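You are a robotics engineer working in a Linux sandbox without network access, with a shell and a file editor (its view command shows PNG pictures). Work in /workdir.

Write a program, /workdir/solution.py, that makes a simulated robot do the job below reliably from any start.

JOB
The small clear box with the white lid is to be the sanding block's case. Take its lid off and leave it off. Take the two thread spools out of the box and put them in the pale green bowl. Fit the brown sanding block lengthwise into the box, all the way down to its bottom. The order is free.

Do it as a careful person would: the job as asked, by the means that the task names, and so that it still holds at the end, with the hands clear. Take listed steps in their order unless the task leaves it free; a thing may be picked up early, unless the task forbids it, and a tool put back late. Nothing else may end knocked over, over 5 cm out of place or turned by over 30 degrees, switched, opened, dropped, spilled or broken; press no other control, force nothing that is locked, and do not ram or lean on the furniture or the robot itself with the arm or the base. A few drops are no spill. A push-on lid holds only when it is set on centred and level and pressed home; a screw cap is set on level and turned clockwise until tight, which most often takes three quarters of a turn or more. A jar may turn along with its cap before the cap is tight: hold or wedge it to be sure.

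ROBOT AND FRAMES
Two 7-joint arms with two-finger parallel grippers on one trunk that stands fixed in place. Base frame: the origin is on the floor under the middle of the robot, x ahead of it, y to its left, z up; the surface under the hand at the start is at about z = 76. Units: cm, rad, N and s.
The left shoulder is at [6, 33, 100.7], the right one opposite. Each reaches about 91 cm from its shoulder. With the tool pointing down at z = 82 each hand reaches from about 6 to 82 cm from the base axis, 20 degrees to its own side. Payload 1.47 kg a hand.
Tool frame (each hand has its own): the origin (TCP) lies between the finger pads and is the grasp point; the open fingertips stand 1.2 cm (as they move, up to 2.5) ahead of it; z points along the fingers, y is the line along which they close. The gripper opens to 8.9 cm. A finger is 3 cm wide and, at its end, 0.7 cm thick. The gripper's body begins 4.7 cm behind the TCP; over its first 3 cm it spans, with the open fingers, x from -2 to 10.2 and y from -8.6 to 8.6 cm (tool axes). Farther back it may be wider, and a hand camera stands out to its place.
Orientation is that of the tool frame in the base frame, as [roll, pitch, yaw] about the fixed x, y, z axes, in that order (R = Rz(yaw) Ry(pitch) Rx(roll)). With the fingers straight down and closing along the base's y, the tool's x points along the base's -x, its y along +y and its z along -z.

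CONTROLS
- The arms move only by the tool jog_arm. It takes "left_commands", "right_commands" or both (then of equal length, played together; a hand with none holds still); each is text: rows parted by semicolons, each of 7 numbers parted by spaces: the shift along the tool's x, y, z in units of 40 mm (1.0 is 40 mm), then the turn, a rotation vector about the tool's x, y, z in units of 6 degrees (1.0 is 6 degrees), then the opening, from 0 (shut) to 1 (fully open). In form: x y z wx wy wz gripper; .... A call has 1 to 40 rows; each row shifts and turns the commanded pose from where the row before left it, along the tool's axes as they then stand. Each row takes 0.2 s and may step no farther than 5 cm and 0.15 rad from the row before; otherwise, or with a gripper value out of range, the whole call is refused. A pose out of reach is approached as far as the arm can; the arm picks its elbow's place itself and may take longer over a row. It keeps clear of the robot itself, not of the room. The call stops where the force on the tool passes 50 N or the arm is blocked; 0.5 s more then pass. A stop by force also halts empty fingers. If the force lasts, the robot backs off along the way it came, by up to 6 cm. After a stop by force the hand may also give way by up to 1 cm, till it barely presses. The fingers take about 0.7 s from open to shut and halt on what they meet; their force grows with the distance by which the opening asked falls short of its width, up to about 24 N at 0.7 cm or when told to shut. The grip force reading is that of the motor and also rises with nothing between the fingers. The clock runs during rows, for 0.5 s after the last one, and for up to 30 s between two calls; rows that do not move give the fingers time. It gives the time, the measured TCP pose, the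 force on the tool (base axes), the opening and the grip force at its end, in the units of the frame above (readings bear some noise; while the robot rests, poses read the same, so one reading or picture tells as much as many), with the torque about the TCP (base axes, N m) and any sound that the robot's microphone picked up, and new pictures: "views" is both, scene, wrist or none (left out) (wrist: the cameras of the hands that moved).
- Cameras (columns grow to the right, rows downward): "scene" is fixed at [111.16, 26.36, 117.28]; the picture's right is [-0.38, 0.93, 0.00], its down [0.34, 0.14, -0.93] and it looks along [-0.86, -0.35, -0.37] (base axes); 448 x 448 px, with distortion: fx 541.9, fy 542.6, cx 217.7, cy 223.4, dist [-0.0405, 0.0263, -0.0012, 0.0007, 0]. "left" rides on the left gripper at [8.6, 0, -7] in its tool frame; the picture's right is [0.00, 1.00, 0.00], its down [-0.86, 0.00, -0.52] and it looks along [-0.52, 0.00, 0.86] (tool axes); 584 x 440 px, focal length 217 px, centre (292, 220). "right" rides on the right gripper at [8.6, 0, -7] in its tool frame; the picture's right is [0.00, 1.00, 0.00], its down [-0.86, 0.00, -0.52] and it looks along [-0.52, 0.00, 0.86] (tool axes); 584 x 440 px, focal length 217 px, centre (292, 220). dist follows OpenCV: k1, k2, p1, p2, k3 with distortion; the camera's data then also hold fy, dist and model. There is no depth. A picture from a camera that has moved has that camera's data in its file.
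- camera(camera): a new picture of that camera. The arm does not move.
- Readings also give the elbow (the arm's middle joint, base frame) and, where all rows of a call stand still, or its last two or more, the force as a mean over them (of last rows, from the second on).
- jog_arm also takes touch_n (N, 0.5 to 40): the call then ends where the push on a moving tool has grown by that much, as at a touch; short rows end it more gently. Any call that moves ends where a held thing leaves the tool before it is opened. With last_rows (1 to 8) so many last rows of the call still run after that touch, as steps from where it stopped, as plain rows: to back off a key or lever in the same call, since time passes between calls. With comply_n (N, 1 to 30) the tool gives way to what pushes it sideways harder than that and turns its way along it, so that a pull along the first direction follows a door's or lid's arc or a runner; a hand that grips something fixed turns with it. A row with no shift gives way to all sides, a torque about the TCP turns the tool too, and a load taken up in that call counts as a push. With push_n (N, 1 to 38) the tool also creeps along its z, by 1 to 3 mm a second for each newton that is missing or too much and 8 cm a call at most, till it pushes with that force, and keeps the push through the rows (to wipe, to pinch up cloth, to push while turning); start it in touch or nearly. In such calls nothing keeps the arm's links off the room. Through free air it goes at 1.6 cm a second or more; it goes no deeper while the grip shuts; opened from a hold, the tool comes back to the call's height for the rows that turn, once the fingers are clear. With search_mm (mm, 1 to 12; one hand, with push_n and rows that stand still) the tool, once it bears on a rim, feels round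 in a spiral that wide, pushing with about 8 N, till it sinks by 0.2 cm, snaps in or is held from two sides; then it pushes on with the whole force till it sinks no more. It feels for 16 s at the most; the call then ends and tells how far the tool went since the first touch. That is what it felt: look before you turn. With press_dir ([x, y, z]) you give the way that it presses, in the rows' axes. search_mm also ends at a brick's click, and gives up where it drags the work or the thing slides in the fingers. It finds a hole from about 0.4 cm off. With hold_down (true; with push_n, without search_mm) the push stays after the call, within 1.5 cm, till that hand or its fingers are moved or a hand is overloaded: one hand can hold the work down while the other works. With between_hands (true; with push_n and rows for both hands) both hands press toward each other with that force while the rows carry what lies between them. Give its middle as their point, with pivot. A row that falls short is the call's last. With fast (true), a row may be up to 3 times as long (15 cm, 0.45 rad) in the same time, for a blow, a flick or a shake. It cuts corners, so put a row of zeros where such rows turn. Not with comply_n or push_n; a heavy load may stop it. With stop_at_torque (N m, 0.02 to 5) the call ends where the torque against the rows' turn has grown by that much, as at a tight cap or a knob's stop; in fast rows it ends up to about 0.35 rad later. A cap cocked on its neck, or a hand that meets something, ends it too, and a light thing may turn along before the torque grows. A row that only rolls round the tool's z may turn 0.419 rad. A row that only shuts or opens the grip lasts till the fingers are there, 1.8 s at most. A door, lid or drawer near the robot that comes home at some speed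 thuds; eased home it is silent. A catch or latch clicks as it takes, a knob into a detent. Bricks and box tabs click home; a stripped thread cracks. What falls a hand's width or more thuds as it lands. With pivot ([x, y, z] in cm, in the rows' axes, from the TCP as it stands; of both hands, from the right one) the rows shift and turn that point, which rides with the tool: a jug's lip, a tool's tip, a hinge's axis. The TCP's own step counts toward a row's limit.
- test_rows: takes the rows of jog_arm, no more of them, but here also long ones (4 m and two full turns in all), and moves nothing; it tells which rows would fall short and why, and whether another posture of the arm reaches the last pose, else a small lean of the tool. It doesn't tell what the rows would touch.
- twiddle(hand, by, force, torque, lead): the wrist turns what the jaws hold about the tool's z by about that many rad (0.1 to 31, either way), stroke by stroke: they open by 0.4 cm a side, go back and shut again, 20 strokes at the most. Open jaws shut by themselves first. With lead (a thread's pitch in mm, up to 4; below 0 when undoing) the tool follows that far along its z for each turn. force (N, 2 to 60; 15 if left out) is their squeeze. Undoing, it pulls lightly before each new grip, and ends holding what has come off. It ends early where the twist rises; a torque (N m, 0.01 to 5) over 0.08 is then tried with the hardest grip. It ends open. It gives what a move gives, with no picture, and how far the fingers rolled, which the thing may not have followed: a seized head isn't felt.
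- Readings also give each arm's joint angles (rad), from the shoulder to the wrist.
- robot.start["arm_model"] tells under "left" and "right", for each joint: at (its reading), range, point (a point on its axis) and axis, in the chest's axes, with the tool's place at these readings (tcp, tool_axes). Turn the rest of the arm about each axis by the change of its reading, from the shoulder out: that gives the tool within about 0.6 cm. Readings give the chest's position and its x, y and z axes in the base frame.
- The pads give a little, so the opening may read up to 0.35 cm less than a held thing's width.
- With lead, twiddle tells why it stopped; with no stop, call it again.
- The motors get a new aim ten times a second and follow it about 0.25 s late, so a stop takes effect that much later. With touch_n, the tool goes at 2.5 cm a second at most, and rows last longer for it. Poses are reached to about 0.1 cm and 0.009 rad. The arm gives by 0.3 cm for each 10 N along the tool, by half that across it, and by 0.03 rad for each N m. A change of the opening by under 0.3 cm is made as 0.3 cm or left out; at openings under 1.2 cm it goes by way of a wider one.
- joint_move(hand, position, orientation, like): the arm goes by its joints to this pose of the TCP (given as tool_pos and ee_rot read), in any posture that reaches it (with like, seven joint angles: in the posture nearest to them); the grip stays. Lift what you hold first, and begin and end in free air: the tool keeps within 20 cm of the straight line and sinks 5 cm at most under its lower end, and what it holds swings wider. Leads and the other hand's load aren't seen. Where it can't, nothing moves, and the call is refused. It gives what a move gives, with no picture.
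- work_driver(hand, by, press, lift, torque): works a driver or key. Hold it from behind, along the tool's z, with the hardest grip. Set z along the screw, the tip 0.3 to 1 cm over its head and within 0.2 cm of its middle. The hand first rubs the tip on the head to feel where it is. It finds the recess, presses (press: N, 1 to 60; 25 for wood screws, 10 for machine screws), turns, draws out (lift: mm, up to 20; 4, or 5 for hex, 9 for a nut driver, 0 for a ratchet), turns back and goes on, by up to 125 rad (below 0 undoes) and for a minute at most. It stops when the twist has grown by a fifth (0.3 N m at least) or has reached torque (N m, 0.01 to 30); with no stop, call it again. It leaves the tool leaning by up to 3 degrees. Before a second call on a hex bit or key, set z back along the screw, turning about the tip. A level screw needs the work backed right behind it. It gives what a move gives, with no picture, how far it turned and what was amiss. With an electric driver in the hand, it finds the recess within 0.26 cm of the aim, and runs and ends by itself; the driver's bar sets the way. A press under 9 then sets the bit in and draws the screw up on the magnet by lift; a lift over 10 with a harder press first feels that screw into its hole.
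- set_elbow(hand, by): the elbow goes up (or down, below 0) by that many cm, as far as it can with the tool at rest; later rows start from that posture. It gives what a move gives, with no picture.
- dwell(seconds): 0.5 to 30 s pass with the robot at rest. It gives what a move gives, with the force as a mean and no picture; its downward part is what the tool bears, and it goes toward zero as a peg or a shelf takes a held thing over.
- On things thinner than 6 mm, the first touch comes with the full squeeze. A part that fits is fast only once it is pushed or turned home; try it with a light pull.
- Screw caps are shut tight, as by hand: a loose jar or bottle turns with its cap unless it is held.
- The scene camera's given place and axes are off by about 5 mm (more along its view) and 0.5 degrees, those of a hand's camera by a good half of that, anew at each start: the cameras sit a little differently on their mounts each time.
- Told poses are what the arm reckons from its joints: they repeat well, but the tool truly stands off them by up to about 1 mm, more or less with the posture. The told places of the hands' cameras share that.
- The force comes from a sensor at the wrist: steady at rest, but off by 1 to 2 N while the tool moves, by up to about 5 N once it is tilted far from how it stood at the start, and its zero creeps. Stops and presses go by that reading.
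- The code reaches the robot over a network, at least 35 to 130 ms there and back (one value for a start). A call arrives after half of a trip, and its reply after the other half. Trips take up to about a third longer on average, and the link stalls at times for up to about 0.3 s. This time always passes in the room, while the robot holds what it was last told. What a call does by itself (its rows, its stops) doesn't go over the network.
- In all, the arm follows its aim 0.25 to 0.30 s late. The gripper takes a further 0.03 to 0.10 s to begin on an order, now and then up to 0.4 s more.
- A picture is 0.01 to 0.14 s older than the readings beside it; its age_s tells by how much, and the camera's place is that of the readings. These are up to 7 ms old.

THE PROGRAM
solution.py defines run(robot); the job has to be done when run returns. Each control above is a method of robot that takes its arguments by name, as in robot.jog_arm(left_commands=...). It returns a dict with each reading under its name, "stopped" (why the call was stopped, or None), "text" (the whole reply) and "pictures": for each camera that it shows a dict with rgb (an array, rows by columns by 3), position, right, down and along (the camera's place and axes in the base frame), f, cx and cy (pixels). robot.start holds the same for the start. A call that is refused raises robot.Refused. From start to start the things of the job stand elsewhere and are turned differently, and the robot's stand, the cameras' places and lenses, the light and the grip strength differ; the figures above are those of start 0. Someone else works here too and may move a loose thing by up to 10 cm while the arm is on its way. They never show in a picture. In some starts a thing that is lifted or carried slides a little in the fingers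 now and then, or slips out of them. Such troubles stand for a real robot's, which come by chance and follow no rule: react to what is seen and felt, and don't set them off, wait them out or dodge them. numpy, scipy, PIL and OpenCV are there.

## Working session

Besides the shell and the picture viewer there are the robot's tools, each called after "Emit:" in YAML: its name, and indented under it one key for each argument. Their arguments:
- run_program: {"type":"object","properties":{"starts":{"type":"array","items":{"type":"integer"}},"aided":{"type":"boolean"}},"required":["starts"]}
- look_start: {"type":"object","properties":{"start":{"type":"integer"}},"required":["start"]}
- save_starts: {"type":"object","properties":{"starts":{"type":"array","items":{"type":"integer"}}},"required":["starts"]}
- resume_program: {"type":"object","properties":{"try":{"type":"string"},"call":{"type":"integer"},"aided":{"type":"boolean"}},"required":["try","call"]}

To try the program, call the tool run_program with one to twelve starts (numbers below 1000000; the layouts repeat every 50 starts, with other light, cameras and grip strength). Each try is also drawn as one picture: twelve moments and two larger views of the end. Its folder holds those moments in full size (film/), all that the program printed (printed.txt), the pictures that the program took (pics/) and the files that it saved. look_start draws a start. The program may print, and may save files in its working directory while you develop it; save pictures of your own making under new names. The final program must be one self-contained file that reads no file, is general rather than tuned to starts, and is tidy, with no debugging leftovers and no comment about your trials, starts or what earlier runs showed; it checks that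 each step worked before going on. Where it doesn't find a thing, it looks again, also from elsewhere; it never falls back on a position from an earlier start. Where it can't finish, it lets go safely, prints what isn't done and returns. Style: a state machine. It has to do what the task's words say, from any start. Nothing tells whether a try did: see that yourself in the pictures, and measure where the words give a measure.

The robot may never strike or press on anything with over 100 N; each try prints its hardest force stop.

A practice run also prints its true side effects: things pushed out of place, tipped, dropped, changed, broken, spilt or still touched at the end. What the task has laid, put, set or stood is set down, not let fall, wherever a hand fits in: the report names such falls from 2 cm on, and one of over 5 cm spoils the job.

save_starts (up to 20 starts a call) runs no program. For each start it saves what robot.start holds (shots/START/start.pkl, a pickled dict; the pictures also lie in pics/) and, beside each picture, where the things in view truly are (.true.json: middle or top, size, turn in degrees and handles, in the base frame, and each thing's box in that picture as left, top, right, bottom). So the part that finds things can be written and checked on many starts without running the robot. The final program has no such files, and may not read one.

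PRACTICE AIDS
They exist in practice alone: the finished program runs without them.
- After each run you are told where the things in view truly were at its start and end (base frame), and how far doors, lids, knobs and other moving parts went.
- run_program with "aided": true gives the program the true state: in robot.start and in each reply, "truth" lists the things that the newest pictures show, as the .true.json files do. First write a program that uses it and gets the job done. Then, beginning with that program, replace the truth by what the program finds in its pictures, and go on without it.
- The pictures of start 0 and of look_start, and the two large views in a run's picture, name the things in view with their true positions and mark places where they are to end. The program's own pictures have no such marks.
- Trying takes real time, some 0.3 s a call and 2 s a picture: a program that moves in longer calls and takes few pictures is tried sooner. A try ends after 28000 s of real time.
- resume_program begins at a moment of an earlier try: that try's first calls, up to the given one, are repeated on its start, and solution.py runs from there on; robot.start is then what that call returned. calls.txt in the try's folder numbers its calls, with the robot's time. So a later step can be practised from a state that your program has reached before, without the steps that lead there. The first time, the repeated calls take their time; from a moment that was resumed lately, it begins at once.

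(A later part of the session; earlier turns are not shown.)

```bash
cd /workdir && cat p2_see.py
```

```text
# ------------------------------------------------------------------------------ vision

def ramp(values, zero, one):
    return np.clip((values - zero) / (one - zero), 0, 1)


def ring(outline, z):
    """Points round an outline at a height."""
    length, width, radius = outline
    angles = np.radians(np.arange(0, 360, 15) + 7.5)
    outward = np.c_[np.cos(angles), np.sin(angles)]
    xy = np.sign(outward) * [length - radius, width - radius] + radius * outward
    return np.c_[xy, np.full(len(xy), z)]


def circle(radius, z):
    return ring((radius, radius, radius), z)


HULLS = {
    'box': np.r_[ring(BOX_RIM, BOX_HEIGHT), ring(BOX_FOOT, 0.2)],
    'lid': np.r_[ring(LID_RIM, -0.15), ring(LID_RIM, -1.1)],
    'bowl': np.r_[circle(BOWL_RADIUS, BOWL_HEIGHT), circle(BOWL_FOOT, 0)],
    'block': np.array([(BLOCK_HALF - 0.2 + bulge) * signs for bulge in 0.18 * np.eye(3)
                       for signs in product((-1, 1), repeat=3)]),
    'spool': np.r_[circle(SPOOL_RADIUS, -SPOOL_HALF), circle(SPOOL_RADIUS, SPOOL_HALF)],
    'fingertip': np.array(list(product((-1.28, 1.28), (-0.38, 0.38), (0, 2.2)))),
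}
ALL = X, Y, Z, YAW, LEAN, SIDE = range(6)
AREA_CORNER, AREA_SIZE = np.array([28.0, -70.0]), np.array([70, 140])

# A colour is the ramps from unlike to like that bound its red, and those that bound its blue.
COLOURS = {
    'brown': ([(0.0, 0.08)], [(-0.12, -0.32)]),
    'white': ([(-0.085, -0.05), (0.05, 0.02)], [(-0.033, -0.058), (-0.2, -0.14)]),
    'pale green': ([(-0.03, -0.085)], [(0.05, 0.0)]),
    'green': ([(-0.12, -0.22)], [(-0.14, -0.3)]),
    'yellow': ([(-0.05, 0.05), (0.4, 0.3)], [(-0.55, -0.8)]),
    'not table': ([], [(-0.008, -0.026)]),
}


@dataclass(frozen=True)
class Sight:
    """What has been learnt about a camera and the table that it sees."""
    camera_error: np.ndarray
    table_colour: np.ndarray
    table_edge: float


class View:
    """A hand camera's picture. Its colours are log ratios to green, less those of the table."""

    def __init__(self, picture, hand, gap, sight):
        self.hand = hand
        self.eye = np.asarray(picture['position']) + (hand.turn @ sight.camera_error if sight else 0)
        self.focal = picture['f']
        self.lens = (np.array([[self.focal, 0, picture['cx'] - 0.5],
                               [0, self.focal, picture['cy'] - 0.5], [0, 0, 1]])
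                     @ [picture['right'], picture['down'], picture['along']])
        logs = np.log(cv2.GaussianBlur(picture['rgb'].astype(np.float32), (0, 0), 1.0) + 2)
        self.light = logs[..., 1]
        self.hidden = np.zeros(self.light.shape, np.uint8)
        self.hide_hand(gap)
        colour = logs[..., ::2] - logs[..., 1:2]
        self.table_colour = sight.table_colour if sight else self.commonest(colour)
        self.red, self.blue = cv2.split((colour - self.table_colour).astype(np.float32))
        self.table_edge = AREA_CORNER[0]
        self.table_edge = sight.table_edge if sight else self.nearest_bare()

    def nearest_bare(self):
        """The x at which the bare table begins."""
        clutter = self.level(self.clutter, TABLE, 1.0)
        bare = (clutter < 1).sum(axis=1) > 0.5 * np.isfinite(clutter).sum(axis=1) + 2
        return AREA_CORNER[0] + np.argmax(bare)

    def commonest(self, colour):
        values = cv2.blur(colour, (5, 5))[self.hidden == 0]
        edges = np.arange(-0.4, 0.4, 0.004)
        counts = cv2.GaussianBlur(np.histogram2d(*values.T, bins=[edges, edges])[0], (0, 0), 1.5)
        peak = edges[list(np.unravel_index(counts.argmax(), counts.shape))] + 0.002
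        return values[np.abs(values - peak).max(axis=1) < 0.015].mean(axis=0)

    def paint(self, image, points, value):
        cv2.fillConvexPoly(image, cv2.convexHull(self.project(points).astype(np.int32)), value)

    def hide(self, points):
        """Leave a convex body's part of the picture out of all fits."""
        self.paint(self.hidden, points, 1)

    def hide_hand(self, gap):
        tip = -fingertip(gap)
        finger = [(-0.1, tip - 0.2), (1.1, tip - 0.2), (-0.1, tip + 5), (1.8, tip + 5)]
        links = [(-0.1, tip + 3.8), (2.2, tip + 3.8), (5, 2.8), (-0.1, 6), (7, 6)]
        for sign, part in product((-1, 1), (finger, links)):
            self.hide(self.hand.world([(x, sign * (gap / 2 + y), z)
                                       for y, z in part for x in (-1.75, 1.75)]))
        self.hide(self.hand.world(list(product((-3, 3), (-9, 9), (4.4, 6)))))

    def project(self, points):
        seen = (np.asarray(points) - self.eye) @ self.lens.T
        return seen[..., :2] / np.maximum(seen[..., 2:], 0.1)

    def masked(self, image):
        return np.where(self.hidden, np.nan, image).astype(np.float32)

    def sample(self, image, points):
        return sample(image, self.project(points))

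    def level(self, image, z, cell):
        """An image as it lies on a level over the table, with x down and y across."""
        steps = np.c_[[0, cell, 0], [cell, 0, 0], np.r_[AREA_CORNER, z] - self.eye]
        size = [round(length / cell) for length in AREA_SIZE[::-1]]
        level = cv2.warpPerspective(image, self.lens @ steps, size, borderValue=math.nan,
                                    flags=cv2.INTER_LINEAR | cv2.WARP_INVERSE_MAP)
        level[:round((self.table_edge - AREA_CORNER[0]) / cell)] = np.nan
        return level

    def likeness(self, colour):
        """How much each pixel looks like a colour, from 0 to 1, and NaN where it is hidden."""
        image = 1.0
        for channel, ramps in zip((self.red, self.blue), COLOURS[colour]):
            for zero, one in ramps:
                image = image * ramp(channel, zero, one)
        return self.masked(image)

    @cached_property
    def clutter(self):
        tint = np.hypot(cv2.blur(self.red, (3, 3)), cv2.blur(self.blue, (3, 3))) / 0.04
        grain = np.abs(self.light - cv2.GaussianBlur(self.light, (0, 0), 2)) / 0.04
        return self.masked(cv2.dilate(np.maximum(tint, grain), np.ones((3, 3))))

    @cached_property
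    def opaque(self):
        """Where the lid, the bowl or the block shows."""
        solid = np.max([self.likeness(colour) for colour in ('white', 'pale green', 'brown')], axis=0)
        return cv2.morphologyEx(np.uint8(cv2.blur(np.nan_to_num(solid), (5, 5)) > 0.85),
                                cv2.MORPH_OPEN, np.ones((17, 17)))

    def is_bare(self, points):
        return bool((self.sample(self.clutter, points) < 1).all())


def sample(image, pixels):
    grid = np.asarray(pixels, np.float32)
    values = cv2.remap(image, grid.reshape(len(grid), -1, 2), None, cv2.INTER_LINEAR,
                       borderMode=cv2.BORDER_CONSTANT, borderValue=math.nan)
    return values.reshape(grid.shape[:-1])


def mean_seen(values, otherwise=0.0):
    seen = values[np.isfinite(values)]
    return float(seen.mean()) if len(seen) else otherwise


@dataclass(frozen=True)
class Match:
    pose: Pose
    shown: float   # share of the silhouette's edge that is in sight
    edged: float   # share of that part which lies on an edge of the image
    filled: float  # mean of the image within the silhouette


def silhouette(view, hull, pose, count=96):
    """Points along a convex body's silhouette, in its own frame, with their outward normals."""
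    pixels = view.project(pose.world(hull))
    corners = cv2.convexHull(pixels.astype(np.float32), returnPoints=False).ravel()
    nexts = np.roll(corners, -1)
    sides = pixels[nexts] - pixels[corners]
    lengths = np.linalg.norm(sides, axis=1) + 1e-6
    along = (np.arange(count) + 0.5) / count * lengths.sum()
    side = np.searchsorted(np.cumsum(lengths), along)
    left = ((np.cumsum(lengths)[side] - along) / lengths[side])[:, None]
    normals = (sides[:, ::-1] * [1, -1] / lengths[:, None])[side]
    return hull[corners[side]] * left + hull[nexts[side]] * (1 - left), normals


def find_edges(image, pixels, normals, reach):
    """Where the image falls most along each normal: offsets, and falls or NaN if hidden."""
    steps = np.arange(-reach - 4, reach + 5)
    profile = sample(image, pixels[:, None] + normals[:, None] * steps[:, None])
    kernel = np.array([0.5, 1, 1, 0, -1, -1, -0.5]) / 2.5
    falls = np.lib.stride_tricks.sliding_window_view(profile, 7, axis=1) @ kernel
    hidden = np.isnan(falls[:, reach + 1])
    falls = np.nan_to_num(falls).clip(0)
    nearness = 1 - 0.3 * np.abs(steps[4:-4]) / reach
    best = (falls[:, 1:-1] * nearness).argmax(axis=1) + 1
    before, peak, after = (falls[np.arange(len(best)), best + k] for k in (-1, 0, 1))
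    fine = 0.5 * (after - before) / np.maximum(2 * peak - before - after, 1e-3)
    return best - reach - 1 + fine.clip(-1, 1), np.where(hidden, np.nan, peak)


def fit(view, shape, image, pose, free, reach=1.5, frame=None):
    """Move a body's free coordinates until its silhouette lies on the edges of the image."""
    def placed(values):
        return Pose.at(*values) if frame is None else frame * Pose.at(*values)

    values = np.array([*pose.pos, pose.yaw, pose.lean, pose.side])
    nudges = np.diag([0.1, 0.1, 0.1, 1, 1, 1])[list(free)]
    scale = view.focal / np.linalg.norm(placed(values).pos - view.eye)
    for span in (reach, reach, 0.6 * reach, 0.4 * reach, 0.3, 0.25):
        span = int(np.clip(span * scale, 2, 45))
        points, normals = silhouette(view, HULLS[shape], placed(values))
        pixels = view.project(placed(values).world(points))
        offsets, falls = find_edges(image, pixels, normals, span)
        slopes = np.array([((view.project(placed(values + nudge).world(points)) - pixels)
                            * normals).sum(axis=1) for nudge in nudges])
        change = np.zeros(len(free))
        for softness in (1.0, 0.4, 0.25):
            misses = (offsets - change @ slopes) / max(1.0, softness * span)
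            weighted = slopes * np.nan_to_num(falls) ** 2 / (1 + misses ** 2) ** 2
            change = np.linalg.solve(weighted @ slopes.T + 0.02 * np.eye(len(free)),
                                     weighted @ offsets)
        values += change.clip(-25, 25) @ nudges
    points, normals = silhouette(view, HULLS[shape], placed(values))
    pixels = view.project(placed(values).world(points))
    _, falls = find_edges(image, pixels, normals, int(np.clip(0.15 * scale, 1, 5)))
    inside = pixels + (pixels.mean(axis=0) - pixels) * np.reshape([0.15, 0.35, 0.6], (3, 1, 1))
    return Match(Pose.at(*values), np.isfinite(falls).mean(), mean_seen(ramp(falls, 0.15, 0.45)),
                 mean_seen(sample(image, inside)))


def best_match(matches, edged, filled=0.7, shown=0.4):
    """The pose of the best among the matches that are good enough, or None."""
    good = [m for m in matches if m.edged > edged and m.filled > filled and m.shown > shown]
    return max(good, key=lambda m: m.edged + 0.3 * m.shown).pose if good else None


def peaks(score, least, apart, most):
    """The cells of the highest peaks of a score, so many cells apart."""
    score, cells = np.nan_to_num(score), []
    while len(cells) < most and score.max() > least:
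        row, column = np.unravel_index(score.argmax(), score.shape)
        cells.append((row, column))
        cv2.circle(score, (int(column), int(row)), apart, 0, -1)
    return cells


def search(view, image, outline, z, most=3):
    """Poses on a level where an outline is best filled by the image and stands out from it."""
    cell = 0.5
    level = np.nan_to_num(view.level(image, z, cell), nan=0.3)
    span = np.arange(-22, 23) * cell
    around = np.stack(np.meshgrid(span, span, [0], indexing='ij'), -1)[:, :, 0]
    yaws = [0] if outline[0] == outline[2] else range(-90, 90, 15)
    scores = []
    for yaw in yaws:
        distance = outline_distance(Pose.at(0, 0, 0, yaw).local(around)[..., :2], outline)
        inside, border = distance < 0, (distance > 0) & (distance < 2)
        scores.append(cv2.filter2D(level, -1, inside / inside.sum() - border / border.sum()))
    turn = np.argmax(scores, axis=0)
    return [Pose.at(*(AREA_CORNER + np.multiply(at, cell)), z, yaws[turn[at]])
            for at in peaks(np.max(scores, axis=0), 0.25, round(1.5 * outline[1] / cell), most)]


def turned_like(pose, before):
    """Among the half turns of a pose about its own axes, the one nearest to an earlier pose."""
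    if pose is None:
        return None
    turns = [pose.turn * signs for signs in ((1, 1, 1), (1, -1, -1), (-1, 1, -1), (-1, -1, 1))]
    like = np.eye(3) if before is None else before.turn
    return Pose.of(pose.pos, max(turns, key=lambda turn: (turn * like).sum() + 9 * turn[2, 2]))


def find_camera_error(view):
    """How far the camera is from its told place, in the hand's frame, by the open fingertips."""
    brightness = np.exp(view.light)
    dark = ramp(brightness / cv2.dilate(brightness, np.ones((31, 31))), 0.85, 0.35)
    tips = np.array([(0, sign * (WIDE_OPEN / 2 + 0.5), -fingertip(WIDE_OPEN)) for sign in (-1, 1)])
    told = view.hand.local(view.eye)
    rays = []
    for tip in tips:
        seeds = [Pose(tip + [x, y, 0]) for x, y in product((-0.6, 0, 0.6), repeat=2)]
        seen = best_match([fit(view, 'fingertip', dark, seed, (X, Y), 0.6, view.hand)
                           for seed in seeds], edged=0.4, filled=0.3)
        if seen is None:
            return None
        rays.append(seen.pos - told)
    across = [np.eye(3) - np.outer(ray, ray) / (ray @ ray) for ray in rays]
    error = np.linalg.solve(sum(across), sum(a @ tip for a, tip in zip(across, tips))) - told
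    return error if np.linalg.norm(error) < 2 else None


def find_bowl(view, before):
    image = view.likeness('pale green')
    seeds = [before] if before else []
    seeds += search(view, image, (BOWL_RADIUS,) * 3, TABLE + BOWL_HEIGHT)
    return best_match([fit(view, 'bowl', image, seed.at_height(TABLE), (X, Y)) for seed in seeds],
                      edged=0.7, shown=0.25)


def fit_box(view, seed):
    """The clear box shows as a faint tint against the table right round it."""
    table = ((np.abs(view.blue) < 0.035) & (view.hidden == 0)).astype(np.float32)
    view.paint(table, seed.world(HULLS['box'] * [1.1, 1.15, 1]), 0)
    around = [cv2.GaussianBlur(image, (0, 0), 16) for image in (table * view.blue, table)]
    image = view.masked(ramp(view.blue - around[0] / (around[1] + 0.01), -0.006, -0.024))
    image[cv2.dilate(view.opaque, np.ones((9, 9))) > 0] = np.nan
    return [fit(view, 'box', image, seed, (X, Y, YAW), reach) for reach in (0.6, 1.5)]


def find_box(view, before):
    clear = view.likeness('not table') * (1 - view.opaque)
    seeds = [before] if before else []
    seeds += search(view, clear, BOX_RIM, TABLE + BOX_HEIGHT - 1, most=4)
    matches = [match for seed in seeds for match in fit_box(view, seed.at_height(TABLE))
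               if match.shown > 0.5 or (before and before.apart(match.pose) < 3)]
    return turned_like(best_match(matches, edged=0.68, filled=0.25, shown=0.2), None)


def fit_at_rest(view, shape, image, level_seeds, free_seeds):
    """A pose in which a body lies level, or a free one if that fits clearly better."""
    matches = [fit(view, shape, image, seed, (X, Y, YAW)) for seed in level_seeds]
    for seed in [] if best_match(matches, edged=0.88) else free_seeds:
        match = fit(view, shape, image, seed, ALL, reach=2.5)
        lowest = match.pose.world(HULLS[shape])[:, 2].min() - TABLE
        if match.shown > 0.7 and -1 < lowest < BOX_HEIGHT + 2.5:
            matches.append(replace(match, edged=match.edged - 0.15))
    return best_match(matches, edged=0.62)


def find_lid(view, before):
    image = view.likeness('white')
    heights = (LID_ON_BOX, LID_ON_TABLE)
    seeds = [seed for z in heights for seed in search(view, image, LID_RIM, z, most=2)]
    seeds += [before.levelled(z) for z in heights if before]
    tilted = [replace(seed, side=side) for seed in seeds for side in (-30, 0, 30)]
    return turned_like(fit_at_rest(view, 'lid', image, seeds, tilted), None)


def find_block(view, before):
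    image = view.likeness('brown')
    seeds = [before] if before else []
    seeds += search(view, image, (*BLOCK_HALF[:2], 0), TABLE + 2 * BLOCK_HALF[2])
    level = [replace(seed.levelled(TABLE + half), side=side)
             for seed in seeds for half, side in ((BLOCK_HALF[2], 0), (BLOCK_HALF[1], 90))]
    tilted = [replace(seed, side=seed.side + side) for seed in seeds for side in (-45, 0, 45, 90)]
    return turned_like(fit_at_rest(view, 'block', image, level, tilted), before)


def find_held_block(view, held):
    """The block's pose in the frame of the hand that holds it."""
    image = view.likeness('brown')
    pads = Pose.at(0, 0, 1 - fingertip(2 * BLOCK_HALF[1]))
    on_pads = pads.inverse() * Pose(held.pos * [1, 0, 1], lean=held.lean)
    seeds = [replace(pads, lean=sag) * on_pads for sag in (0, -15, 15, -35, 35)]
    return best_match([fit(view, 'block', image, seed, (X, Y, Z, YAW, LEAN), frame=view.hand)
                       for seed in seeds], edged=0.7, shown=0.3)


def upright_spools(view, colour):
    """Scores and poses of spools that stand under dark holes with a flange's colour round them."""
    thread, flange = view.likeness(colour), view.likeness(FLANGES[colour])
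    light = view.masked(view.light)
    usual = np.nanmedian(light)
    cell, top = 0.12, BOTTOM + 2 * SPOOL_HALF - 0.1
    holes = cv2.morphologyEx(np.nan_to_num(view.level(light, top, cell), nan=9),
                             cv2.MORPH_BLACKHAT, np.ones((9, 9), np.uint8))
    tint = np.nan_to_num(view.level(flange, top, cell))
    tint = cv2.blur(tint, (17, 17)) - 0.7 * cv2.blur(tint, (45, 45))
    for at in peaks(cv2.GaussianBlur(ramp(holes, 0.1, 0.7), (0, 0), 2) * ramp(tint, 0.1, 0.45),
                    least=0.12, apart=10, most=16):
        pose = Pose.at(*(AREA_CORNER + np.multiply(at, cell)), top - SPOOL_HALF)
        end = pose.world(np.r_[circle(0.7, SPOOL_HALF), circle(0.95, SPOOL_HALF)])
        shade = view.sample(light, end)
        hole = view.sample(view.light, pose.world(circle(0.1, SPOOL_HALF)))
        end_score = (mean_seen(view.sample(flange, end))
                     * mean_seen(ramp(np.abs(shade - np.roll(shade, 2)), 0.2, 0.1))
                     * ramp(mean_seen(shade) - mean_seen(hole, 9), 0.25, 0.5)
                     * ramp(mean_seen(shade) - usual, -1.25, -0.95))
        toward = (view.eye - pose.pos)[:2] / np.linalg.norm(view.eye - pose.pos)
        body = np.concatenate([circle(THREAD_RADIUS, z) for z in (-1.2, -0.4, 0.4, 1.2)])
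        body = body[body[:, :2] @ toward > 0.3]
        weight = np.clip(np.linalg.norm(toward) - 0.25, 0, 0.35)
        thread_score = mean_seen(view.sample(thread, pose.world(body))) if len(body) else 0.0
        yield (1 - weight) * end_score + weight * thread_score, pose


def spool_scores(view, thread, flange, pose, shifts):
    """How well a spool's thread and near end stand out in their colours, for each shift of it."""
    sight = pose.local(view.eye) / np.linalg.norm(view.eye - pose.pos)
    body = np.concatenate([circle(THREAD_RADIUS, z) for z in np.linspace(-1.5, 1.5, 5)])
    facing = (body[:, :2] @ sight[:2] / THREAD_RADIUS - 0.12).clip(0)
    end = np.concatenate([circle(r, math.copysign(SPOOL_HALF, sight[2])) for r in (0.7, 1.15)])
    near, far = (silhouette(view, HULLS['spool'] * scale, pose, count=32)[0]
                 for scale in ([1.22, 1.22, 1.1], [1.6, 1.6, 1.3]))

    def part(image, points, weights):
        inside, border, around = (
            np.nan_to_num(view.sample(image, pose.world(where) + shifts[:, None]), nan=0.3)
            for where in (points, near, far))
        return (inside @ weights - 0.5 * border.mean(axis=1)) * ramp(around.mean(axis=1), 0.5, 0.12)

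    share = np.clip(facing.mean() / (facing.mean() + abs(sight[2]) / 4.5), 0.25, 0.9)
    return (share * part(thread, body, facing / (facing.sum() + 1))
            + (1 - share) * part(flange, end, np.full(len(end), 1 / len(end))))


def fallen_spools(view, colour):
    """Scores and poses of spools that lie or stand on either end, by their colours alone."""
    thread = view.likeness(colour)
    flange = view.likeness(FLANGES[colour]) * (1 - thread)

    def best(poses, reach, count):
        steps = np.linspace(-reach, reach, count)
        shifts = np.array(list(product(steps, steps, [0])))
        scores = np.array([spool_scores(view, thread, flange, pose, shifts) for pose in poses])
        which = scores.max(axis=1).argmax()
        weights = (scores[which] - scores.max() + 0.03).clip(0)
        return scores.max(), poses[which].shifted(weights @ shifts / weights.sum())

    for spot in (search(view, thread, (THREAD_RADIUS,) * 3, TABLE + SPOOL_HALF)
                 + search(view, flange, (SPOOL_RADIUS,) * 3, BOTTOM + 2 * SPOOL_HALF)):
        _, pose = best([spot.at_height(BOTTOM + SPOOL_HALF - 0.1)], 1.8, 13)
        yield best([pose], 0.4, 9)
        lying = replace(spot.at_height(BOTTOM + SPOOL_RADIUS - 0.2), lean=90)
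        _, pose = best([replace(lying, yaw=yaw) for yaw in range(0, 180, 20)], 1.6, 9)
        yield best([replace(pose, yaw=pose.yaw + turn) for turn in range(-16, 17, 4)], 0.45, 7)


def find_spool(view, before, colour):
    """A spool that stands, with no lean, or lies along its yaw."""
    found = [(score + 0.12 * bool(before and before.apart(pose) < 2), pose)
             for kind in (upright_spools, fallen_spools) for score, pose in kind(view, colour)]
    score, spool = max(found, key=lambda item: item[0], default=(0, None))
    if score < 0.62:
        return None
    yaw = before.yaw if before else 0.0
    return replace(spool, yaw=yaw + wrap(spool.yaw - yaw, 180)) if spool.lean else spool


def locate(view, name, before):
    """Where a view shows a thing, or None. Its earlier pose, if any, is tried among others."""
    if name in THREADS:
        return find_spool(view, before, name)
    finders = {'box': find_box, 'lid': find_lid, 'bowl': find_bowl, 'block': find_block}
    return finders[name](view, before)
```

```bash
cd /workdir && cat p3_arm.py p4_plan.py
```

```text
# ------------------------------------------------------------------------------- hands

class Link:
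    """The robot, with its newest readings."""

    def __init__(self, robot):
        self.robot = robot
        self.readings = robot.start

    def jog(self, **arguments):
        try:
            self.readings = self.robot.jog_arm(**arguments)
        except self.robot.Refused as refusal:
            raise Setback(f'a move was refused: {refusal}') from refusal
        return self.readings['stopped']


class Hand:
    """One arm with its gripper and its camera."""

    def __init__(self, link, name):
        self.link = link
        self.name = name
        self.opening = WIDE_OPEN
        self.held_width = None
        self.sight = None
        self.home = Pose.at(40, 50 * SIDES[name], 104)
        self.wound = SIDES[name] * math.degrees(self.reading('joint angles')[6])

    def reading(self, what):
        return self.link.readings[f'{self.name}_{what}']

    @property
    def pose(self):
        """The hand's pose, its yaw counted the way that the wrist is wound."""
        turn = Rotation.from_euler('xyz', self.reading('ee_rot')).as_matrix() @ TOOL_AXES
        pose = Pose.of(self.reading('tool_pos'), turn)
        return replace(pose, yaw=self.wound + wrap(pose.yaw - self.wound))

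    @property
    def gap(self):
        return self.reading('finger_gap')

    def rows(self, goal, step):
        start = self.pose
        first = np.array([start.yaw, start.lean, start.side])
        swing = np.array([wrap(goal.yaw), goal.lean, goal.side]) - first
        shift = goal.pos - start.pos
        self.wound = first[0] + swing[0] / 2
        count = max(1, math.ceil(np.linalg.norm(shift) / step),
                    math.ceil(np.linalg.norm(swing) / 7.0))
        path = [Pose(start.pos + t * shift, *(first + t * swing))
                for t in np.linspace(0, 1, count + 1)]
        rows = []
        for a, b in zip(path, path[1:]):
            turn = Rotation.from_matrix(a.turn.T @ b.turn).as_rotvec(degrees=True)
            rows.append([*(TOOL_AXES @ a.local(b.pos) / 4), *(TOOL_AXES @ turn / 6)])
        return rows

    def jog(self, rows, **options):
        grip = min(1.0, self.opening / WIDE_OPEN)
        text = '; '.join(' '.join(f'{value:.5f}' for value in (*row, grip)) for row in rows)
        stopped = self.link.jog(**{f'{self.name}_commands': text}, **options)
        if self.held_width is not None and self.gap < 0.4 * self.held_width:
            self.held_width = None
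            raise Setback(f'the {self.name} hand lost what it held')
        return stopped

    def go(self, goal, step=3.5, touch=None):
        """Move in a straight line, step cm a row. Tell whether a touch ended the move."""
        options = {} if touch is None else {'touch_n': touch}
        for _ in range(4):
            rows = self.rows(goal, step)
            stopped = self.jog(rows[:40], **options)
            if stopped and 'left the tool' not in stopped:
                if touch is None:
                    raise Setback(f'the {self.name} hand met something')
                return True
            if not stopped and len(rows) <= 40:
                break
        if np.linalg.norm(self.pose.pos - goal.pos) > 1.0:
            raise Setback(f'the {self.name} hand fell short of its goal')
        return False

    def travel(self, goal, height=TRAVEL_HEIGHT):
        """Go to a pose over the top of the things on the table."""
        if self.pose.apart(goal) < 2 and abs(self.pose.yaw - goal.yaw) < 15:
            self.go(goal)
            return
        if self.pose.pos[2] < height - 0.5:
            self.go(self.pose.at_height(height), step=2)
        self.go(goal.at_height(max(height, goal.pos[2])))
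        if goal.pos[2] < height:
            self.go(goal, step=2)

    def lower(self, goal, beyond=1.0, up=(0, 0, 1)):
        """Sink until a touch. Give the height over the goal there, or None for no touch."""
        def height():
            return (self.pose.pos - goal.pos) @ up

        touched = height() > 1.2 and self.go(goal.shifted(np.multiply(up, 1.2)), step=0.5, touch=4)
        if touched or self.go(goal.shifted(np.multiply(up, -beyond)), step=0.15, touch=3):
            return height()
        return None

    def open(self, gap=WIDE_OPEN):
        self.held_width = None
        if gap != self.opening:
            self.opening = gap
            self.jog([[0] * 6] * 3)

    def grip(self, least, most):
        """Shut the fingers on something between two widths."""
        self.open(0.0)
        if not least <= self.gap <= most:
            raise Setback(f'the {self.name} fingers stopped at {self.gap:.1f} cm')
        self.held_width = self.gap

    def release(self, margin=1.0):
        """Open a little, but so far that no spool stays caught by its flanges."""
        self.open(min(WIDE_OPEN, max(self.gap, 2 * SPOOL_RADIUS) + margin))

    def look(self):
        picture = self.link.robot.camera(camera=self.name)['pictures'][self.name]
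        return View(picture, self.pose, self.gap, self.sight)


# ---------------------------------------------------------------------------- planning

MORE_LEAN = (0, 8, 16)  # added leans that let a hand reach farther
TIPPING_ROLL = 40       # a block on its edge tips flat when it is let go at this roll


@dataclass(frozen=True)
class Grasp:
    pose: Pose
    rest: Pose           # the hand's tilt with which the thing can be set down on the table
    width: float
    opening: float
    cost: float
    feel: float = 0.0    # how much higher or lower than the pose the fingers may come to rest
    hand: str = ''
    direct: bool = True  # whether the same hand can take the thing on to its goal


def clearance(things, points, but=None, within=None):
    """Least distance of the points from the known things, negative inside of them.

    The box and the bowl count as solid, except for the one that the points are to be within.
    """
    least = math.inf
    for name, pose in things.items():
        if name == but:
            continue
        local = pose.local(points)
        xy, z = local[:, :2], local[:, 2]
        if name == 'box':
            depth = BOX_HEIGHT - z
            inner = -outline_distance(xy, BOX_MOUTH) - 0.08 * depth.clip(0)
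            outer = outline_distance(xy, BOX_RIM) + 0.15 * (depth - 0.5).clip(0)
            gaps = [inner if name == within else outer, -depth]
        elif name == 'bowl':
            outer = np.hypot(*xy.T) - np.interp(z, [0, BOWL_HEIGHT], [BOWL_FOOT, BOWL_RADIUS])
            gaps = [(-outer if name == within else outer) - 0.2, z - BOWL_HEIGHT]
        elif name == 'lid':
            gaps = [outline_distance(xy, LID_RIM), z]
        elif name == 'block':
            gaps = (np.abs(local) - BLOCK_HALF).T
        else:
            gaps = [np.hypot(*xy.T) - SPOOL_RADIUS, np.abs(z) - SPOOL_HALF]
        least = min(least, np.max(gaps, axis=0).min())
    return least


def container(things, name):
    """The box if a thing is in it or over it, else None."""
    place = things['box'].local(things[name].pos)
    return 'box' if outline_distance(place[:2], BOX_MOUTH) < 0 else None


def tips_at(tips, width):
    """The hand's pose that has the fingertips, this far apart, at the given pose."""
    return tips.backed(fingertip(width))


def strain(name, pose):
    """A cost that grows as the arm nears the end of its reach."""
    spare = spare_reach(name, pose)
    return math.inf if spare < 0 else 0.5 * max(0.0, 3 - spare)


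def easiest(names, poses):
    """The hand and the pose that are reached best, with a liking for the earlier ones."""
    options = list(product(names, poses))
    costs = [strain(*option) + 0.2 * rank for rank, option in enumerate(options)]
    return options[int(np.argmin(costs))] if min(costs) < math.inf else None


def crowding(room):
    """A cost for having little room, or less than none."""
    return 4 * max(0.0, 1 - room) + 25 * max(0.0, -room)


def hover_over(pose):
    """From where a hand comes down to a pose, along its fingers."""
    return pose.backed(max(4.0, TABLE + 10.5 - pose.pos[2]) / pose.turn[2, 2])


def ranked(things, name, options, onward):
    """The grasps that have room, by each hand, the best first. Onward is the cost of going on."""
    grasps, within = [], container(things, name)
    for option in options:
        pose = replace(option.pose, yaw=wrap(option.pose.yaw))
        hands = [hand for hand in SIDES if strain(hand, pose) < math.inf]
        points = pose.world(hand_points(option.opening))
        if not hands or pose.tilt > 55 or points[:, 2].min() < TABLE + 0.2:
            continue
        room = clearance(things, points, name, within)
        cost = option.cost + crowding(room) + (pose.yaw / 90) ** 2
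        for hand in hands:
            if room > -0.4 and spare_reach(hand, hover_over(pose)) > -1:
                further = onward(hand, pose)
                grasps.append(replace(option, pose=pose, hand=hand, direct=further < math.inf,
                                      cost=cost + strain(hand, pose) + min(further, 15)))
    return sorted(grasps, key=lambda grasp: grasp.cost)


def label(name):
    return f'{name} spool' if name in THREADS else name


def hull(name):
    return HULLS['spool' if name in THREADS else name]


def underside(name, pose):
    """The height of a thing's lowest point."""
    return pose.world(hull(name))[:, 2].min()


def standing_on(spot, name, tilt, held):
    """The pose of a hand, of a given tilt, that has its held thing stand on a spot."""
    thing = tilt * held
    return tilt.shifted(np.subtract(spot, [*thing.pos[:2], underside(name, thing)]))


def lid_pinch(lid, side):
    """A grasp of the raised rim on one of the lid's long sides."""
    tips = Pose.at(-2.5, side * (LID_RIM[1] - 0.7), -0.35)
    return Grasp(tips_at(lid * tips, 3.0), tips, width=1.25, opening=3.0, cost=0.0, feel=1.0)


def lid_grasps(things, name):
    options = [lid_pinch(things[name] * Pose.at(0, 0, 0, turn), side)
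               for turn, side in product((0, 180), (-1, 1))]
    return ranked(things, name, options, lambda hand, _: 5 * (hand == 'left'))


def spool_grasps(things, name):
    spool = things[name]
    options = []

    def offer(tips, width, play, cost):
        rest = Pose(tips.pos, lean=tips.lean)
        options.append(Grasp(tips_at(tips, width), rest, width, width + play, cost))

    if spool.lean == 0:
        for turn, lean, side, off in product(range(-90, 91, 15), (0, 10, 20, -15), (0, -12, 12),
                                             (0, -0.7, 0.7)):
            pads = Pose(spool.pos, things['box'].yaw + turn, lean, side).raised(SPOOL_HALF)
            offer(pads * Pose.at(off, 0, -SPOOL_HALF), 2 * SPOOL_RADIUS, 1.3,
                  abs(lean) / 20 + abs(side) / 4 + 4 * abs(off))
    else:
        for turn, lean, off, play in product(range(0, 360, 90), range(-45, 46, 15),
                                             (0, -0.7, 0.7), (1.6, 0.9)):
            width = 2 * (SPOOL_HALF if turn % 180 else SPOOL_RADIUS)
            slope = math.radians(abs(lean))
            depth = (SPOOL_RADIUS - 0.35 - FINGER_HALF * math.sin(slope)) / math.cos(slope)
            pads = Pose(spool.pos, spool.yaw + turn) * Pose.at(off, 0, 0, lean=lean)
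            offer(pads.backed(-depth), width, play,
                  (lean / 20) ** 2 + 0.5 * width + 4 * abs(off) - 3 * play)

    def onward(hand, pose):
        bowl, held = things['bowl'].at_height(BOTTOM), pose.inverse() * spool
        tilts = {more: Pose(bowl.pos, heading(hand, bowl), pose.lean + more) for more in MORE_LEAN}
        return min(strain(hand, standing_on(bowl.pos, name, tilt, held)) + more / 10
                   for more, tilt in tilts.items())

    return ranked(things, name, options, onward)


def plan_put(things, name, grasp, held):
    """The hand's pose that sets a held spool in the bowl, with room for the other one, or None."""
    bowl = things['bowl'].at_height(BOTTOM)
    others = {other: things[other] for other in THREADS if other in things and other != name}
    ahead = heading(grasp.hand, bowl)
    best, least = None, math.inf
    for way, radius, turn, more in product(range(-180, 180, 30), (1.7, 2.1),
                                           range(-90, 91, 30), MORE_LEAN):
        spot = Pose(bowl.pos, ahead + way).world([-radius, 0, 0])
        pose = standing_on(spot, name, Pose(spot, wrap(ahead + turn), grasp.rest.lean + more), held)
        cost = strain(grasp.hand, pose) + more / 10 + abs(turn) / 60 + abs(way) / 360 + 4 * radius
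        if cost < least:
            cost += (crowding(clearance(things, pose.world(hand_points(grasp.opening)), name, 'bowl'))
                     + crowding(clearance(others, (pose * held).world(hull(name) * [1, 1, 0.4]))))
        if cost < least:
            best, least = pose, cost
    return best


def block_grasps(things, name):
    block = things[name]
    on_edge = abs(block.turn[2, 1]) > abs(block.turn[2, 2])
    roll = math.copysign(90, -block.turn[2, 1]) if on_edge else 0
    frame = block * Pose.at(0, 0, 0, side=roll)
    _, half_width, half_height = BLOCK_HALF[[0, 2, 1]] if on_edge else BLOCK_HALF
    width = 2 * half_width
    options = []
    for turn, along, lean, side, play in product((0, 180), (-3.7, 0, 3.7), range(-30, 46, 15),
                                                 (0, -10, 10, -20, 20), (1.6, 0.9)):
        dip = (FINGER_HALF * abs(math.sin(math.radians(lean)))
               + (width + play) / 2 * abs(math.sin(math.radians(side))))
        depth = min(1.9, 2.55 - dip)
        if depth > 0.9:
            tips = Pose.at(along, 0, half_height - depth, 0, lean, side)
            pose = frame * Pose.at(0, 0, 0, turn) * tips_at(tips, width)
            rest = replace(tips, side=TIPPING_ROLL) if on_edge else tips
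            cost = abs(side) / 3 + (lean / 45) ** 2 - 2 * play
            options.append(Grasp(pose, rest, width, width + play, cost))

    def onward(hand, pose):
        held = held_block(pose, block)
        if abs(held.turn[2, 1]) > 0.1 or abs(held.local([0, 0, -fingertip(width)])[0]) < 2:
            return math.inf
        entry = plan_entry(things['box'], held)
        return strain(hand, entry.hand) + 2 * entry.short + (entry.hand.lean / 30) ** 2

    return ranked(things, name, options, onward)


def held_block(hand, block):
    """The block's pose in a hand's frame, its x axis toward the camera's side."""
    held = hand.inverse() * block
    return held if abs(held.yaw) < 90 else held * Pose.at(0, 0, 0, 180)


@dataclass(frozen=True)
class Entry:
    hand: Pose    # where the hand lets go
    way: int      # toward which end of the box the block slopes down
    short: float  # how far the block's low end then is over the bottom
    spare: float  # how much deeper the fingers may go before they wedge in the box


def plan_entry(box, held):
    """Slope the block so that its free end is on the bottom and the fingers over the rim."""
    reach = fingertip(2 * BLOCK_HALF[1])
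    tips = held.local([[-FINGER_HALF, 0, -reach], [FINGER_HALF, 0, -reach]])
    way = -1 if tips[:, 0].mean() > 0 else 1
    corner = BLOCK_HALF * [way, 0, -1]
    for slope in range(24, 37):
        block = Pose.at(0, 0, 0, box.yaw, -way * slope)
        foot = 5.7 - 2 * BLOCK_HALF[2] * math.sin(math.radians(slope))
        block = block.shifted(box.world([way * foot, 0, BOTTOM - TABLE]) - block.world(corner))
        spare = block.world(tips)[:, 2].min() - (TABLE + BOX_HEIGHT)
        if spare > 0.25:
            break
    short = max(0.0, -spare)
    return Entry((block * held.inverse()).raised(short), way, short, spare + short)


def plan_drag(things, name, overview):
    """The most room that a short shift can give a thing, and that shift."""
    within = container(things, name)
    points = things[name].world(hull(name))

    def room(shift):
        to_edge = points[:, 0].min() + shift[0] - overview.table_edge + 3
        return min(clearance(things, points + shift, name, within), to_edge)

    shift = max((Pose.at(0, 0, 0, way).world([2.5 if within else 4, 0, 0])
                 for way in range(0, 360, 20)), key=room)
    return room(shift), shift


def free_spot(things, name, overview, half, cost):
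    """The place of least cost where the table is bare for a thing of this half size."""
    patch = np.array(list(product(*(np.linspace(-h, h, int(2 * h) + 1) for h in half), [0])))
    spots = [Pose.at(x, y, TABLE) for x, y in product(range(36, 76, 2), range(-56, 48, 2))]
    for spot in sorted((spot for spot in spots if cost(spot) < math.inf), key=cost):
        points = spot.world(patch)
        if (overview.is_bare(points)
                and min(clearance(things, points + [0, 0, z], but=name) for z in (1, 4.8)) > 1):
            return spot
    raise Setback(f'there is no free place for the {label(name)}')
```

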